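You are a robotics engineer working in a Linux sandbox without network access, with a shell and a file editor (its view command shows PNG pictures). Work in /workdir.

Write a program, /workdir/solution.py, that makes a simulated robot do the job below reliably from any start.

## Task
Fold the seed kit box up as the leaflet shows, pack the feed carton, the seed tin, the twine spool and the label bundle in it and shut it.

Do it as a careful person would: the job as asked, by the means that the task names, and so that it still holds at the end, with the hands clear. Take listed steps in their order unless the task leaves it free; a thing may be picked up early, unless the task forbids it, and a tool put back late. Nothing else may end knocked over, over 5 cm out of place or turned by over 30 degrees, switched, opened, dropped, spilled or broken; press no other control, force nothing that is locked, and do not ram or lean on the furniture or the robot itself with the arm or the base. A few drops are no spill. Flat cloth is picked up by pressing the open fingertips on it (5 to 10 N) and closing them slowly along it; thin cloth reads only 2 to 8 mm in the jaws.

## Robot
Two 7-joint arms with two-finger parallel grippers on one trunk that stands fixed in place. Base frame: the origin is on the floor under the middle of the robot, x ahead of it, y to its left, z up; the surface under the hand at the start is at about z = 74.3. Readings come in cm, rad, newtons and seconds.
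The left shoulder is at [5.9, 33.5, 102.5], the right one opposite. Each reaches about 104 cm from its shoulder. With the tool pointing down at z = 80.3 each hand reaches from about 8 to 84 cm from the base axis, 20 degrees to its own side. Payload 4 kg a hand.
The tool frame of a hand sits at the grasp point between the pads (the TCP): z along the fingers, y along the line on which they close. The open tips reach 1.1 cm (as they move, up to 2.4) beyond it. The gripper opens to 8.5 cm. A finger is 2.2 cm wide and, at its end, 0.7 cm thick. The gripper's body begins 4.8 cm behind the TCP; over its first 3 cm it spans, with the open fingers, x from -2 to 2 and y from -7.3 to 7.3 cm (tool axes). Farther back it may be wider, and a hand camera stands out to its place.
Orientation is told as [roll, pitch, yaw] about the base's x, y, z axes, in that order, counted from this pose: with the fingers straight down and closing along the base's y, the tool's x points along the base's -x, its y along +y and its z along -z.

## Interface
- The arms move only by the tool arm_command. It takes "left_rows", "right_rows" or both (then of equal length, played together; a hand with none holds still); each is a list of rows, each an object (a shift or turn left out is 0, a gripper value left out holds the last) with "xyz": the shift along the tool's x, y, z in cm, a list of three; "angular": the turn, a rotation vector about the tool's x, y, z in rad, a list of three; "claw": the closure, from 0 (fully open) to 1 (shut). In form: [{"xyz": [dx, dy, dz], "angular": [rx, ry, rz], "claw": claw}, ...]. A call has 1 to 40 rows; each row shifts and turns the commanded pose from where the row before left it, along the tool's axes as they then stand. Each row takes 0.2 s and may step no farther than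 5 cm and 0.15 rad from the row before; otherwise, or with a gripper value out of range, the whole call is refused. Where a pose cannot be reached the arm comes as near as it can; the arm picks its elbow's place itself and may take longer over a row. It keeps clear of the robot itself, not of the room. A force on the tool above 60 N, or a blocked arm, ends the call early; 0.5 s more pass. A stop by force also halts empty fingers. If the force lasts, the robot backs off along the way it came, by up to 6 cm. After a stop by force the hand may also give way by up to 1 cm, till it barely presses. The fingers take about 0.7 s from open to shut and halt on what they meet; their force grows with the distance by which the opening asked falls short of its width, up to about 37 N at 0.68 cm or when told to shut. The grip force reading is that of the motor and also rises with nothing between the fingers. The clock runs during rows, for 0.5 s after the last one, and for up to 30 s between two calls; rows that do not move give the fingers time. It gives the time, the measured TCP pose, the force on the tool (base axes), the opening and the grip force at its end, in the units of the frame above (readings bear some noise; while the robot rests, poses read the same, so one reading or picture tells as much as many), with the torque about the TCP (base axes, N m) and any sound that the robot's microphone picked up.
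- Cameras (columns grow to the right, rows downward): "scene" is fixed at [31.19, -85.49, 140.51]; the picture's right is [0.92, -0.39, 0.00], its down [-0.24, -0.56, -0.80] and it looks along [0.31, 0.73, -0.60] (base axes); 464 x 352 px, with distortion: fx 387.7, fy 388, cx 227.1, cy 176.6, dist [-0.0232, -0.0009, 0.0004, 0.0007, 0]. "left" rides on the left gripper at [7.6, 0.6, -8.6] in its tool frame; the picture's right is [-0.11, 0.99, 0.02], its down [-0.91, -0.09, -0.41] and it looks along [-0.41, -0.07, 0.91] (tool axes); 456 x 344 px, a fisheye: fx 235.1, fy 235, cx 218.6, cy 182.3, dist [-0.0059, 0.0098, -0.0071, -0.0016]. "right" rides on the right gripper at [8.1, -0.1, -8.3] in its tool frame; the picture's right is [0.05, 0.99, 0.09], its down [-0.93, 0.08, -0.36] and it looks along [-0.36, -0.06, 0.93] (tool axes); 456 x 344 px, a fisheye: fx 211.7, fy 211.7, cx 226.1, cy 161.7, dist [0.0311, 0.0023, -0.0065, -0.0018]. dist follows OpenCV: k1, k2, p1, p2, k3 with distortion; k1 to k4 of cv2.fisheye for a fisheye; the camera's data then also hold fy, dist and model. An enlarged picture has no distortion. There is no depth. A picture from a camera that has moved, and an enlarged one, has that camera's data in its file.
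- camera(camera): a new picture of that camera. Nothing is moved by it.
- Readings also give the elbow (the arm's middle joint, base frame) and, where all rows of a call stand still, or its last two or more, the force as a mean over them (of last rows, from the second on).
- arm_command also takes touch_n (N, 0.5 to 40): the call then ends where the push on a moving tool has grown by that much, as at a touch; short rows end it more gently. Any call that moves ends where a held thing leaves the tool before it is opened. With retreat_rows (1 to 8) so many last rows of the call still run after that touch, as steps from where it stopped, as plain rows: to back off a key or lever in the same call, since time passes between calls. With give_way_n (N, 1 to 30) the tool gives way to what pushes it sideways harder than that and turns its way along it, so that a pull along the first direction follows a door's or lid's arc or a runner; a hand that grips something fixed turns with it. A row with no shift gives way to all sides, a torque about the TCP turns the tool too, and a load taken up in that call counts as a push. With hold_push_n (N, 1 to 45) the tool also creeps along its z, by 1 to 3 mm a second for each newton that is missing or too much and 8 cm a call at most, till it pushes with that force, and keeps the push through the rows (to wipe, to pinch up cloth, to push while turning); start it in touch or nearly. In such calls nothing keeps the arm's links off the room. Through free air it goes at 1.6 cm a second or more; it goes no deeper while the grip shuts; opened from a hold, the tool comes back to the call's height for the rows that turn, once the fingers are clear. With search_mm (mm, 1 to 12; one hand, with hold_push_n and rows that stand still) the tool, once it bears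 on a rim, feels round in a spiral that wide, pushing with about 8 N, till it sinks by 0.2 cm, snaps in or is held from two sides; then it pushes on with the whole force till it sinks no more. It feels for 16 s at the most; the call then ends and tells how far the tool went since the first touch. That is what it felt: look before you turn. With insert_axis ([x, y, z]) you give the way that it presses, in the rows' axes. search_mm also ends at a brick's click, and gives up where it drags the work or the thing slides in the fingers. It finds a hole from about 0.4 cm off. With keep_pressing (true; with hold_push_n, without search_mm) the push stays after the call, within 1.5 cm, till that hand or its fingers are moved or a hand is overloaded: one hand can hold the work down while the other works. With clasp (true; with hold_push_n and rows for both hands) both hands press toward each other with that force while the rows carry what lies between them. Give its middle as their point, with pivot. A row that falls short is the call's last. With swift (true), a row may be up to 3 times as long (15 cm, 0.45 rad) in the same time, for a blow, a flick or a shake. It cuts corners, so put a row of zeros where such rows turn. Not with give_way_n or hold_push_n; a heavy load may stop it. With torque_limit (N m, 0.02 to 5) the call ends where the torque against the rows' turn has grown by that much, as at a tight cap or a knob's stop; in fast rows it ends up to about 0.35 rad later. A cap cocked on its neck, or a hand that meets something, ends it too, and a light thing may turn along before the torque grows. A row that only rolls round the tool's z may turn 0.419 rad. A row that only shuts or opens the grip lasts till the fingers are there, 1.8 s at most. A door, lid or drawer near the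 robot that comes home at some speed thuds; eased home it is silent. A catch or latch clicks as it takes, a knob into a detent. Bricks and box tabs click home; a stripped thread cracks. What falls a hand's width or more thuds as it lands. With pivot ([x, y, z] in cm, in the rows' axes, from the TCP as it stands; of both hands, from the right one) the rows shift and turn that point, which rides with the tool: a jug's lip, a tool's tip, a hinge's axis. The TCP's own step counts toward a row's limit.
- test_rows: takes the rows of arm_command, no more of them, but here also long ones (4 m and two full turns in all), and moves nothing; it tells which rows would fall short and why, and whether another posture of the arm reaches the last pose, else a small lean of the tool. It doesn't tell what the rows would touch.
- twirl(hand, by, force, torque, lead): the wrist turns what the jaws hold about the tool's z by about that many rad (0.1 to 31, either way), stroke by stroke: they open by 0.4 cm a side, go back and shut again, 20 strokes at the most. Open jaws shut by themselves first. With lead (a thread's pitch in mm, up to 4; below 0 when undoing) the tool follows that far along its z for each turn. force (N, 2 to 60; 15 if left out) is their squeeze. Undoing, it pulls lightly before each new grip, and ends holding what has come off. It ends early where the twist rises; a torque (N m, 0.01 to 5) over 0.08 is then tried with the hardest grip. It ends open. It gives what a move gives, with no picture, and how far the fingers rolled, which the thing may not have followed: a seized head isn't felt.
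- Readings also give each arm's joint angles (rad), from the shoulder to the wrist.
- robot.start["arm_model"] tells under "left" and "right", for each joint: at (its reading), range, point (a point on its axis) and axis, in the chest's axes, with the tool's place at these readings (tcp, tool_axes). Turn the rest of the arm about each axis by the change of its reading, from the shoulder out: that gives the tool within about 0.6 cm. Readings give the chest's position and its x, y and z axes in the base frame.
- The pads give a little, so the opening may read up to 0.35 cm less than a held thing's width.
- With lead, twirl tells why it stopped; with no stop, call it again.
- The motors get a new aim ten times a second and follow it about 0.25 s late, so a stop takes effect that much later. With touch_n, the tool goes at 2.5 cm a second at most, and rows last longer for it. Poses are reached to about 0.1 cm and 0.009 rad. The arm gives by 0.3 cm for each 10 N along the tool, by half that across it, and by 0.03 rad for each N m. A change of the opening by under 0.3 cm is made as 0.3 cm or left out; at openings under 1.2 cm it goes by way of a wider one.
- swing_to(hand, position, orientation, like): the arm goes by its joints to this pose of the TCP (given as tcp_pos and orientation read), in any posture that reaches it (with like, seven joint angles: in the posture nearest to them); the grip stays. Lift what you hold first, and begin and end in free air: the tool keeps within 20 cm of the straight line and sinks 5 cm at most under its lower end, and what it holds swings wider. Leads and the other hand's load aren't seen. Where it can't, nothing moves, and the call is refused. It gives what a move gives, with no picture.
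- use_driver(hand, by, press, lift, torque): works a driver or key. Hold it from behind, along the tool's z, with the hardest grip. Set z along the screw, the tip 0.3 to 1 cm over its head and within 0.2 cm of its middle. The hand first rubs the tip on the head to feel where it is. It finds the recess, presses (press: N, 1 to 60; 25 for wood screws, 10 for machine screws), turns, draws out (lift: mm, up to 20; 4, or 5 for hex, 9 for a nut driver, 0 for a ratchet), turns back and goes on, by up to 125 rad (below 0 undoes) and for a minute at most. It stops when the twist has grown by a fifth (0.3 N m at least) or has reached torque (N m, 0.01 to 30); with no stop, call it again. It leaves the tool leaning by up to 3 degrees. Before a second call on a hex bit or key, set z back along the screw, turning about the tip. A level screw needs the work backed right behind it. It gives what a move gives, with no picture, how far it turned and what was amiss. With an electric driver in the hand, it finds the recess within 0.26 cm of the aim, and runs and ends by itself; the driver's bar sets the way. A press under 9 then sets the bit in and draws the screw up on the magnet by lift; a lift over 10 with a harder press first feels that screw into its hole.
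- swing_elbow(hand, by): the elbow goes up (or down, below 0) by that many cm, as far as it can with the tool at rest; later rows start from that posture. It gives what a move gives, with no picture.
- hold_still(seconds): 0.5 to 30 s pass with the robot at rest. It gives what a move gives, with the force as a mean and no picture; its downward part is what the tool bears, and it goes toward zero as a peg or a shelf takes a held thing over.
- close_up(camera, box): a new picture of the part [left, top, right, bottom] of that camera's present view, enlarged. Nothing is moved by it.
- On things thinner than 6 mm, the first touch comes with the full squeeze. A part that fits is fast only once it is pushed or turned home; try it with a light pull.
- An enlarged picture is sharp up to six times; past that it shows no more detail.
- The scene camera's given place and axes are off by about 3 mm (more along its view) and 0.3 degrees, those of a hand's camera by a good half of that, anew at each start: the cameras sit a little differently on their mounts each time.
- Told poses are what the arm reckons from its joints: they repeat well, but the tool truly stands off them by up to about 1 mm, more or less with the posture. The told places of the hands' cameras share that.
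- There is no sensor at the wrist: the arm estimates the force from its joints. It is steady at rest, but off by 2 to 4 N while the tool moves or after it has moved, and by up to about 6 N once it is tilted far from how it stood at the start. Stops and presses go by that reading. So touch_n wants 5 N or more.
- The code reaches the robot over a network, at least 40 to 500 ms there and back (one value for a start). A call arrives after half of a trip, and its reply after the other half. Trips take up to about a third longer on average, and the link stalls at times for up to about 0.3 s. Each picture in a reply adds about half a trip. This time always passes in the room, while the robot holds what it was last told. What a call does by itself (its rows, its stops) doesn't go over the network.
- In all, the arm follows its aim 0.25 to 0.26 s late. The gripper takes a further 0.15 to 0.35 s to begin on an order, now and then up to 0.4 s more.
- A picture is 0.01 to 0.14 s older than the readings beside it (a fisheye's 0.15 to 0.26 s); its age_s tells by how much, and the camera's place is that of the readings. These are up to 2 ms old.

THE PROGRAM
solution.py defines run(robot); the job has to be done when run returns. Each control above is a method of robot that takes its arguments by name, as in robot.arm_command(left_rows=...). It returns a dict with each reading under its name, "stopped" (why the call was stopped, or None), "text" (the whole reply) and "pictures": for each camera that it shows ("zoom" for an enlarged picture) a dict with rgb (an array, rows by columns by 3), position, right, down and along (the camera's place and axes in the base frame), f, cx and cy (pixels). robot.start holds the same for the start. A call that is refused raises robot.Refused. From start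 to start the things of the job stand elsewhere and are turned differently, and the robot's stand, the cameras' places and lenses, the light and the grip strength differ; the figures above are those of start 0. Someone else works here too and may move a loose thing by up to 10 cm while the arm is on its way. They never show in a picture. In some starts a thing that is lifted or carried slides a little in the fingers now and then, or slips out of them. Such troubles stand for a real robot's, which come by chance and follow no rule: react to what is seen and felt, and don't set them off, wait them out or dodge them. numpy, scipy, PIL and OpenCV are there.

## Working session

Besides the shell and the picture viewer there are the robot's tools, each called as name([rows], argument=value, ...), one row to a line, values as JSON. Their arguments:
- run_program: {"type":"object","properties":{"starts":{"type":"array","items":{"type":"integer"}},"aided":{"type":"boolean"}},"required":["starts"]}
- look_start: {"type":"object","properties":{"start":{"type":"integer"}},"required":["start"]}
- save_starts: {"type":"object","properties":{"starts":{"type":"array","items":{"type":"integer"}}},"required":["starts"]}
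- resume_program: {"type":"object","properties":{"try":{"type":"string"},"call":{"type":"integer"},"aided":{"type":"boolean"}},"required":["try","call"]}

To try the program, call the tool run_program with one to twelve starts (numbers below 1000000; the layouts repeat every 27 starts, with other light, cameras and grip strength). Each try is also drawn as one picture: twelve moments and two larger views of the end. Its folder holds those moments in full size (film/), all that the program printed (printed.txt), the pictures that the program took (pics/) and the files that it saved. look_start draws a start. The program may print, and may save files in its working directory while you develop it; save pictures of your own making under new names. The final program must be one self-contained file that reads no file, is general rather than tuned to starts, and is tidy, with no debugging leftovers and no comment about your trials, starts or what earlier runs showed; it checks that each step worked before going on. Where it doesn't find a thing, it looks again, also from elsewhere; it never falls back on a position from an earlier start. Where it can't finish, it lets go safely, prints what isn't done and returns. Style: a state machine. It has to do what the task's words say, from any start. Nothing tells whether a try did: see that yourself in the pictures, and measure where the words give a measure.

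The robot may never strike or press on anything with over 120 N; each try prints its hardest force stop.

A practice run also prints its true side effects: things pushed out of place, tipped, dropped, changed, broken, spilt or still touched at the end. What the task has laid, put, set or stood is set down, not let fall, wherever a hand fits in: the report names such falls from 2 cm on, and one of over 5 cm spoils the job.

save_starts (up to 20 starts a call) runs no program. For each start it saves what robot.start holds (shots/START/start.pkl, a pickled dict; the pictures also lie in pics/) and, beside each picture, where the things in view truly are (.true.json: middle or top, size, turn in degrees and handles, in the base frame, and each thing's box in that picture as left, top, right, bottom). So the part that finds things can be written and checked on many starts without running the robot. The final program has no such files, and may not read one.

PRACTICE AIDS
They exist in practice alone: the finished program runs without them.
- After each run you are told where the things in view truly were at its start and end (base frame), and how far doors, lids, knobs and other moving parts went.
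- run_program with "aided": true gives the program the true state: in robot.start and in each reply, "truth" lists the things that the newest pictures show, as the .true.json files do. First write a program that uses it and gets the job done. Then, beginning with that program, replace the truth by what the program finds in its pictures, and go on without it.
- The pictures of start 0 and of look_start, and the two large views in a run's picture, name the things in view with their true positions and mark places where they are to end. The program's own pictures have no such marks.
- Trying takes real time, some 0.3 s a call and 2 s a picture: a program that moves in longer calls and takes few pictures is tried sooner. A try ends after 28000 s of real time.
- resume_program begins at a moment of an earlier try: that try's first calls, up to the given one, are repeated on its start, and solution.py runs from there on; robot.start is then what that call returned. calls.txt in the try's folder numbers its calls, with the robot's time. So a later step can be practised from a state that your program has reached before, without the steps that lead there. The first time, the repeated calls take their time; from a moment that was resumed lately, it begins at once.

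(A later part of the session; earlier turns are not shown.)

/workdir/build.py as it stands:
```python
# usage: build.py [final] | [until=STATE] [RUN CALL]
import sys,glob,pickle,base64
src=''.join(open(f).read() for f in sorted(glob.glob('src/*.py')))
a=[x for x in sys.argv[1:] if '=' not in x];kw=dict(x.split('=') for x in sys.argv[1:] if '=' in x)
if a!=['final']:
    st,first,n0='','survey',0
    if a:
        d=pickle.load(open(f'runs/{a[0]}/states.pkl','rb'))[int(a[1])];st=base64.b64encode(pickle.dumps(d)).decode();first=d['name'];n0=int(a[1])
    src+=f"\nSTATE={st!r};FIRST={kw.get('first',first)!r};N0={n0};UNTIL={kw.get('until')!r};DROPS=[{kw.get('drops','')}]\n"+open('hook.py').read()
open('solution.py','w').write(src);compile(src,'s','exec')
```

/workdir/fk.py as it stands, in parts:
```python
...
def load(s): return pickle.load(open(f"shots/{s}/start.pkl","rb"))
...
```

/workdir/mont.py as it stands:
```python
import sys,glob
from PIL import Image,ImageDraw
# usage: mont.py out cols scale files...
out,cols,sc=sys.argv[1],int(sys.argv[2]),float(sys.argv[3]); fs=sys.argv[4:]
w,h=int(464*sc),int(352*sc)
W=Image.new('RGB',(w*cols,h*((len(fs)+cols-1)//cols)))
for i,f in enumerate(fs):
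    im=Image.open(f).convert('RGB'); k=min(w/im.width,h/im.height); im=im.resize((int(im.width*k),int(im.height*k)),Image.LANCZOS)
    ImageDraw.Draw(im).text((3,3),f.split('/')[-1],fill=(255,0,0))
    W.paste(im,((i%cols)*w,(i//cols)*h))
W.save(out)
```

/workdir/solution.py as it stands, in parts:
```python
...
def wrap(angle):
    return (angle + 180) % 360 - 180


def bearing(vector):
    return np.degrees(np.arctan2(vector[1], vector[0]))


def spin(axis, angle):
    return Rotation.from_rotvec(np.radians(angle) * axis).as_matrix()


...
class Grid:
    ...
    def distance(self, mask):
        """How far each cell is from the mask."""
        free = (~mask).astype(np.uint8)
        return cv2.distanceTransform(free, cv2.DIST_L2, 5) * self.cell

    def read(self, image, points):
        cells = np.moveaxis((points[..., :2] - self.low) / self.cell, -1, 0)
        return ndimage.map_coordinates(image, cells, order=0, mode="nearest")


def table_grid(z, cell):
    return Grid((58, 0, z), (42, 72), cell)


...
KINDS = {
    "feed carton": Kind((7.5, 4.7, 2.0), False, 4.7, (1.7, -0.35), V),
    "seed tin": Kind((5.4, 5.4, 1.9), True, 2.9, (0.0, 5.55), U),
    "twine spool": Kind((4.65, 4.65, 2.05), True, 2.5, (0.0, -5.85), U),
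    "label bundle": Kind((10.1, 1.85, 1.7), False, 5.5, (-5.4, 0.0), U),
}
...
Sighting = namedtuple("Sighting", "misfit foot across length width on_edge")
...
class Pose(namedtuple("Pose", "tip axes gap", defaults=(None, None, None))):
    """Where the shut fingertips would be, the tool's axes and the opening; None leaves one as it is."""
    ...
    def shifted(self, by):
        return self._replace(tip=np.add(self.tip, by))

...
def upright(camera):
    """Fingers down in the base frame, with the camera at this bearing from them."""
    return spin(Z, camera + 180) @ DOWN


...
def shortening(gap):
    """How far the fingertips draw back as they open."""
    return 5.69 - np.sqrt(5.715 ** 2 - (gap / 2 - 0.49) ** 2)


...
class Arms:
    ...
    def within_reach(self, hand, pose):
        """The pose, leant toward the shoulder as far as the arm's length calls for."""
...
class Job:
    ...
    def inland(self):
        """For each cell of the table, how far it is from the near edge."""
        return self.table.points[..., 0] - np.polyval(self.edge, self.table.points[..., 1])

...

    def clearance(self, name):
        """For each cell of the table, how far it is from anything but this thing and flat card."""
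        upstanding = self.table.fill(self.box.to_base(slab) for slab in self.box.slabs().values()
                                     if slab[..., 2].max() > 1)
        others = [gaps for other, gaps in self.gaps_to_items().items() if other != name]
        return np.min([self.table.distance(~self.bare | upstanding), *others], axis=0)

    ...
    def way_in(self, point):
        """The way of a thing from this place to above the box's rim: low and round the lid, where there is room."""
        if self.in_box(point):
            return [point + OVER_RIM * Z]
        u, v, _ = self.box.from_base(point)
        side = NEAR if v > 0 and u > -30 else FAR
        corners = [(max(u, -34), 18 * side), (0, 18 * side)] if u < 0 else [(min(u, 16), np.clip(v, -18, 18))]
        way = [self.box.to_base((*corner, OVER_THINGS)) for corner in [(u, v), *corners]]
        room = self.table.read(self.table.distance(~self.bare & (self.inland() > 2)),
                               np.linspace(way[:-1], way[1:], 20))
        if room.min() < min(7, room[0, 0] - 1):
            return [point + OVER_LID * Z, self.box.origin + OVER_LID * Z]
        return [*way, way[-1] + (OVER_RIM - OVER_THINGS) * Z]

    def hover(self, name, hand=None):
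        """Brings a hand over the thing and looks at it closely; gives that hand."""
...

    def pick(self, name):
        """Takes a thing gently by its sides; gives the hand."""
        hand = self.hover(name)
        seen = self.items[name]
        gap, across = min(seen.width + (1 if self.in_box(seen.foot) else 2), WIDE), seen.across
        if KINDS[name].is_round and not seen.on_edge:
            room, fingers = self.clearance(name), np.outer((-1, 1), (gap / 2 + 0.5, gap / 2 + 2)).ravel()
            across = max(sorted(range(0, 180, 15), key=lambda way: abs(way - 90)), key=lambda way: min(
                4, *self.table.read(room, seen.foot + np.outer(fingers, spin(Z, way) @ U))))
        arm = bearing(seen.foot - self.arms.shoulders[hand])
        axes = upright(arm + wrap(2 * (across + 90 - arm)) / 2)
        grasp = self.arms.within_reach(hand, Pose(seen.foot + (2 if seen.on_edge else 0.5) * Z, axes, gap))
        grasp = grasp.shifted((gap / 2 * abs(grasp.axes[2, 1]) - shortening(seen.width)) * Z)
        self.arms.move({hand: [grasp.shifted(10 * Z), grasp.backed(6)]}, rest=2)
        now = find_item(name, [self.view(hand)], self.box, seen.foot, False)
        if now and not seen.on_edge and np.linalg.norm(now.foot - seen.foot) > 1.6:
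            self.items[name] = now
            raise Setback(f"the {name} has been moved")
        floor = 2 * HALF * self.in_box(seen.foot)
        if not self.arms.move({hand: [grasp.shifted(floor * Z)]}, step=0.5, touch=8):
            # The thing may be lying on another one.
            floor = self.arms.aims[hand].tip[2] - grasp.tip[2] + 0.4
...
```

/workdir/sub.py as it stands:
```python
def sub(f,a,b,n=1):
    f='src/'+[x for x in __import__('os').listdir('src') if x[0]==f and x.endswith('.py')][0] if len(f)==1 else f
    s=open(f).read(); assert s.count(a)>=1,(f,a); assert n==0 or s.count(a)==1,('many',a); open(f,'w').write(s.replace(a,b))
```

```bash
cd /workdir && A=runs/061_start20/pics; B=runs/061_start26/pics; C=runs/062_start5003/pics; python3 mont.py v/m.png 5 0.85 $A/316_left.png $A/318_left.png $A/338_left.png $A/341_left.png $A/343_left.png $B/357_right.png $B/359_right.png $B/379_right.png $B/388_right.png $B/390_right.png $C/051_left.png $C/054_left.png $C/078_left.png $C/082_left.png $C/084_left.png; sed -n 1,140p src/b_vision.py
```

```text
# ---------------------------------------------------------------------------- seeing

class Grid:
    """A level raster in the base frame; rows run along x and columns along y."""

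    def __init__(self, middle, reach, cell):
        self.z, self.cell = middle[2], cell
        self.low = np.asarray(middle[:2]) - reach
        ticks = [self.low[i] + np.arange(0, 2 * reach[i] + cell / 2, cell) for i in (0, 1)]
        x, y = np.meshgrid(*ticks, indexing="ij")
        self.points = np.dstack([x, y, np.full_like(x, self.z)])

    def fill(self, shapes):
        """The cells inside the convex hull of any of these sets of points."""
        mask = np.zeros(self.points.shape[:2], np.uint8)
        for points in shapes:
            cells = (points[..., :2].reshape(-1, 2) - self.low) / self.cell
            hull = cv2.convexHull(np.round(cells[:, ::-1] * 16).astype(np.int32))
            cv2.fillConvexPoly(mask, hull, 1, shift=4)
        return mask > 0

    def distance(self, mask):
        """How far each cell is from the mask."""
        free = (~mask).astype(np.uint8)
        return cv2.distanceTransform(free, cv2.DIST_L2, 5) * self.cell

    def read(self, image, points):
        cells = np.moveaxis((points[..., :2] - self.low) / self.cell, -1, 0)
        return ndimage.map_coordinates(image, cells, order=0, mode="nearest")


def table_grid(z, cell):
    return Grid((58, 0, z), (42, 72), cell)


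class View:
    """A picture from a hand's fisheye camera, with the hand's own fingers left out."""

    def __init__(self, hand, picture, pose, mount, tones):
        self.hand, self.picture, self.pose, self.tones = hand, picture, pose, tones
        self.remount(mount)
        red, green, blue = np.moveaxis(np.log(picture["rgb"].astype(np.float32) + 6), -1, 0)
        fading = np.interp(picture["rgb"][..., 1], (160, 255), (1, 0.6)).astype(np.float32)   # of highlights
        self.colours = np.dstack([(red - blue) / fading, green - (red + blue) / 2, green])
        hidden = np.zeros(red.shape, np.uint8)
        pad = pose.gap / 2
        parts = [(1.3, (pad - 0.2, pad + 1.5), (-4.9, 0.2)), (2.1, (pad - 0.2, pad + 4), (-6.4, -3.9)),
                 (2.3, (0, 7.6), (-9.4, -6.4))]
        for side in (-1, 1):
            for half, ys, zs in parts:
                corners = np.array([(x, side * y, z) for x in (-half, half) for y in ys for z in zs])
                pixels = self.project(pose.tip + corners @ pose.axes.T)[0]
                cv2.fillConvexPoly(hidden, cv2.convexHull(pixels.astype(np.int32)), 1)
        self.colours[hidden > 0] = np.nan

    def remount(self, mount):
        """Corrects the camera's told place by a shift and a turn in the tool's axes."""
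        turn = Rotation.from_rotvec(self.pose.axes @ mount[3:], degrees=True)
        self.eye = self.picture["position"] + self.pose.axes @ mount[:3]
        self.frame = turn.apply([self.picture[key] for key in ("right", "down", "along")])

    def project(self, points):
        """Pixels of points in the base frame, and their angles off the optical axis in rad."""
        cam = self.picture
        x, y, z = ((points - self.eye) @ axis for axis in self.frame)
        radius = np.hypot(x, y) + 1e-9
        angle = np.arctan2(radius, z)
        scale = angle * np.polyval([*cam["dist"][::-1], 1], angle ** 2) / radius
        return np.stack([cam["f"] * x * scale + cam["cx"], cam["fy"] * y * scale + cam["cy"]], -1) - 0.5, angle

    def raw(self, points):
        """Warmth, greenness and brightness at an array of points; nan where they are unseen."""
        pixels, angle = self.project(points)
        pixels[angle > 0.98] = -9
        return cv2.remap(self.colours, pixels.astype(np.float32), None, cv2.INTER_LINEAR,
                         borderValue=(np.nan,) * 3)

    def sample(self, points):
        """As raw, but warmth runs from 0 on the table to 1 on the card, and neither is green."""
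        table, card = self.tones
        warm, green, light = np.moveaxis(self.raw(points) - table, -1, 0)
        warm = warm / (card[0] - table[0])
        return warm, green - np.clip(warm, 0, 1) * (card[1] - table[1]), light

    def cast(self, points, z):
        """Where the lines of sight through these points meet the level z."""
        drop = np.maximum(self.eye[2] - points[..., 2:], 1)
        return self.eye + (points - self.eye) * (self.eye[2] - z) / drop

    def silhouette(self, box, grid):
        return grid.fill(self.cast(box.to_base(slab), grid.z) for slab in box.slabs().values())


def learn_tones(views, box=None):
    """The colours of table and card as one camera sees them; with no box, the two commonest ones."""
    grid = Grid((56, 0, box.origin[2] if box else TABLE_HEIGHT), (20, 40), 0.5)
    colours = np.array([view.raw(grid.points) for view in views])
    cold, warm = np.nanpercentile(colours[..., 0], [8, 92])
    third = (warm - cold) / 3
    table, card = colours[..., 0] < cold + third, colours[..., 0] > warm - third
    if box:
        card = np.array([view.silhouette(box, grid) for view in views])
    tones = np.median(colours[table], axis=0), np.nanmedian(colours[card], axis=0)
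    for view in views:
        view.tones = tones
    return tones


def card_evidence(view, grid):
    """1 where the view shows card, -1 where it shows something else and 0 where it shows nothing."""
    return np.nan_to_num(np.clip(5 * (view.sample(grid.points)[0] - 0.77), -1, 1))


def likeliest(views, boxes):
    """The one of these boxes whose outline holds the most card and the least else."""
    grid = Grid(boxes[0].origin, (45, 45), 0.2)
    cards = [card_evidence(view, grid) for view in views]
    return max(boxes, key=lambda box: sum(card[view.silhouette(box, grid)].sum()
                                          for view, card in zip(views, cards)))


def search_box(views, guess, headings, reach):
    """The rough place within reach of the guess where the box's outline suits the pictures best."""
    inner = Grid(guess.origin, (39, 39), 0.5)
    outer = Grid(guess.origin, (39 + reach, 39 + reach), 0.5)
    cards = [card_evidence(view, outer) for view in views]
    best, found = -np.inf, guess
    for heading in headings:
        box = guess.moved(*guess.origin[:2], heading)
        score = 0
        for view, card in zip(views, cards):
            mask = view.silhouette(box, inner)
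            pattern = 2.0 * mask - (inner.distance(mask) < 3)
            score = score + cv2.matchTemplate(np.float32(card), np.float32(pattern), cv2.TM_CCORR)
        if score.max() > best:
            shift = np.array(np.unravel_index(score.argmax(), score.shape)) * outer.cell - reach
            best, found = score.max(), box.moved(*(box.origin[:2] + shift), heading)
    return found
```

View /workdir/v/m.png

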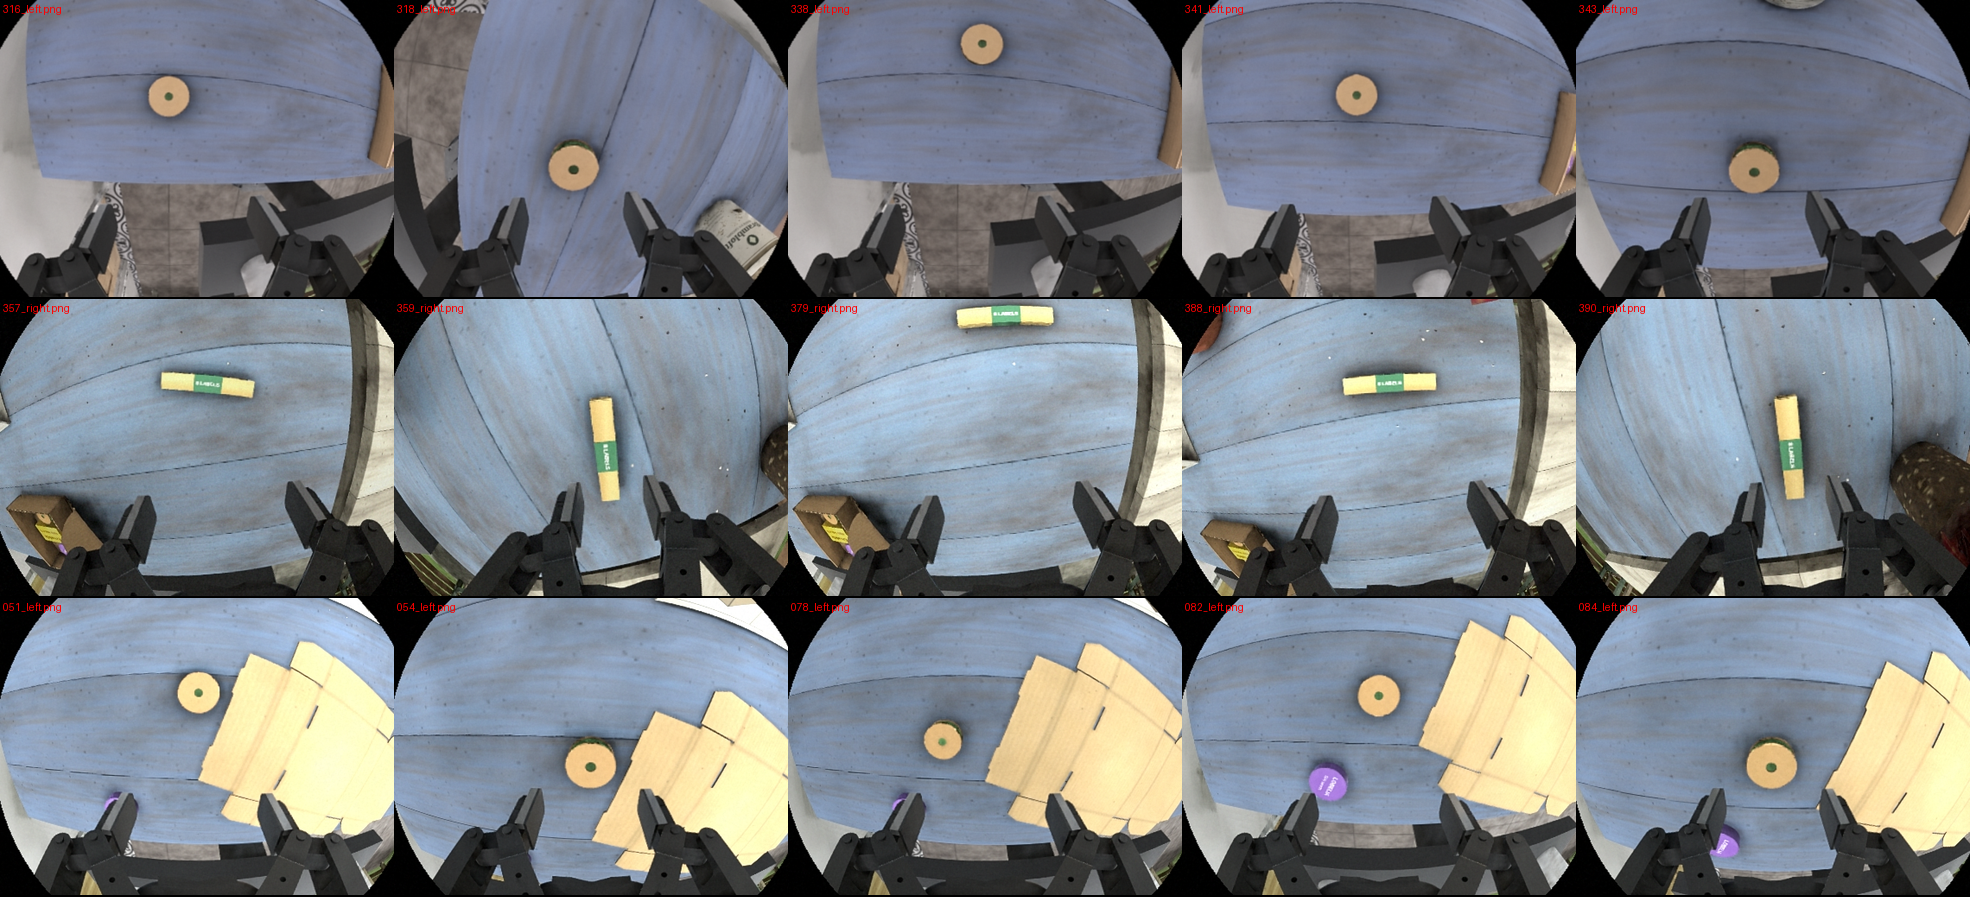

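```bash
cd /workdir
python3 - <<'E'
from sub import sub
sub('f','''    def clearance(self, name):
''','''    def gaps_to_obstacles(self):
        """For each cell of the table, how far it is from what stands there and is no part of the job."""
        return self.table.distance(~self.bare & (self.inland() > 2))

    def clearance(self, name):
''')
sub('f','''        room = self.table.read(self.table.distance(~self.bare & (self.inland() > 2)),
                               np.linspace(way[:-1], way[1:], 20))
''','''        room = self.table.read(self.gaps_to_obstacles(), np.linspace(way[:-1], way[1:], 20))
''')
sub('f','''    def pick(self, name):
        """Takes a thing gently by its sides; gives the hand."""
        hand = self.hover(name)
        seen = self.items[name]
''','''    def grasp_on(self, name, hand):
        """The pose with the jaws round a thing that leaves room for the fingers and the hand's camera."""
        seen = self.items[name]
''')
sub('f','''        grasp = self.arms.within_reach(hand, Pose(seen.foot + (2 if seen.on_edge else 0.5) * Z, axes, gap))
        grasp = grasp.shifted((gap / 2 * abs(grasp.axes[2, 1]) - shortening(seen.width)) * Z)
''','''        ahead, behind = self.table.read(self.gaps_to_obstacles(), seen.foot + np.outer((8, -8), axes[:, 0]))
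        if ahead < min(5, behind):
            axes = axes @ spin(V, 15)     # leaning back lifts the camera and draws it in
        grasp = self.arms.within_reach(hand, Pose(seen.foot + (2 if seen.on_edge else 0.5) * Z, axes, gap))
        return grasp.shifted((gap / 2 * abs(grasp.axes[2, 1]) - shortening(seen.width)) * Z)

    def pick(self, name):
        """Takes a thing gently by its sides; gives the hand."""
        hand = self.hover(name)
        seen, grasp = self.items[name], self.grasp_on(name, hand)
''')
E
python3 build.py
# practice build only: force the lean on every pick, and print the room figures
python3 - <<'E'
s=open('solution.py').read()
a="        if ahead < min(5, behind):\n"
assert a in s
s=s.replace(a,"        print('room',name,seen.foot.round(1),round(float(ahead),1),round(float(behind),1))\n        if True:\n")
open('solution.py','w').write(s)
E
python3 - <<'E'
import numpy as np,glob,pickle
exec(''.join(open(f).read() for f in sorted(glob.glob('src/*.py'))))
a=upright(0)@spin(V,15); print('cam',a@np.array([8,0,-10.4]),'wrist',a@np.array([0,0,-33]))
n=k=0
for f in sorted(glob.glob('runs/0[56]*/states.pkl')):
    if f[5:8]<'056': continue
    S=pickle.load(open(f,'rb'))
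    d=[d for d in S.values() if d['name']=='pack']
    if not d: continue
    d=d[0];t=table_grid(d['box'][0][2],.4);bare=np.unpackbits(d['bare'])[:t.points[...,0].size].reshape(t.points.shape[:2])>0
    G=t.distance(~bare&(t.points[...,0]-np.polyval(d['edge'],t.points[...,1])>2));o=[]
    for name,s in d['items'].items():
        s=Sighting(*s);arm=bearing(s.foot-(5.9,33.5*np.sign(s.foot[1]),0));ac=90 if KINDS[name].is_round else s.across
        ax=upright(arm+wrap(2*(ac+90-arm))/2);A,B=t.read(G,s.foot+np.outer((8,-8),ax[:,0]));n+=1;k+=A<min(5,B)
        o.append(f"{name[:5]} {s.foot[:2].round()} {A:.0f}/{B:.0f}{'*' if A<min(5,B) else ''}")
    print(f[5:16],*o)
print(k,n)
E
```

```text
cam [ 5.03568854e+00 -6.16693985e-16  1.21161810e+01] wrist [-8.54102849e+00  1.04597432e-15  3.18755523e+01]
056_start32 feed  [ 63. -40.] 11/18 seed  [68. 23.] 5/18* twine [45. 39.] 10/16 label [ 48. -39.] 20/23
057_start32 feed  [ 63. -40.] 11/18 seed  [68. 23.] 5/18* twine [45. 39.] 10/16 label [ 48. -39.] 20/23
058_start10 feed  [ 61. -45.] 11/11 seed  [68. 32.] 13/22 twine [ 35. -48.] 9/6 label [50. 32.] 23/28
058_start15 feed  [52. 41.] 17/25 seed  [ 73. -39.] 1/17* twine [54. 48.] 12/17 label [ 49. -43.] 22/12
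058_start16 feed  [41. 41.] 13/24 seed  [ 43. -41.] 26/27 twine [40. 28.] 25/33 label [ 56. -39.] 21/26
058_start18 feed  [ 55. -39.] 11/11 seed  [ 69. -33.] 9/13 twine [46. 31.] 29/37 label [54. 42.] 21/26
058_start46 feed  [ 71. -20.] 2/16* seed  [51. 39.] 14/21 twine [69. 36.] 7/18 label [ 48. -39.] 8/24
058_start54 feed  [52. 31.] 21/13 seed  [64. 24.] 14/23 twine [ 72. -53.] 8/8 label [ 72. -33.] 10/21
058_start61 feed  [ 71. -42.] 7/14 seed  [ 42. -32.] 33/38 twine [50. 36.] 24/25 label [70. 29.] 10/18
058_start8/ feed  [ 64. -33.] 7/15 seed  [40. 29.] 30/30 twine [64. 23.] 12/22 label [ 43. -47.] 29/17
059_start15 feed  [52. 41.] 17/24 seed  [ 73. -39.] 1/17* twine [54. 48.] 12/17 label [ 49. -43.] 21/12
059_start28 feed  [58. 38.] 18/30 seed  [ 61. -38.] 11/15 twine [46. 38.] 29/33 label [ 44. -40.] 2/17*
059_start32 feed  [ 63. -40.] 11/18 seed  [68. 23.] 5/18* twine [45. 39.] 10/20 label [ 48. -39.] 20/23
059_start34 feed  [ 71. -42.] 12/14 seed  [ 42. -32.] 33/39 twine [50. 36.] 23/26 label [70. 29.] 8/17
059_start46 feed  [ 72. -20.] 2/16* seed  [51. 39.] 14/21 twine [69. 36.] 7/18 label [ 48. -39.] 8/24
059_start8/ feed  [ 64. -33.] 7/15 seed  [40. 29.] 30/30 twine [64. 23.] 12/22 label [ 42. -47.] 29/17
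8 64
```

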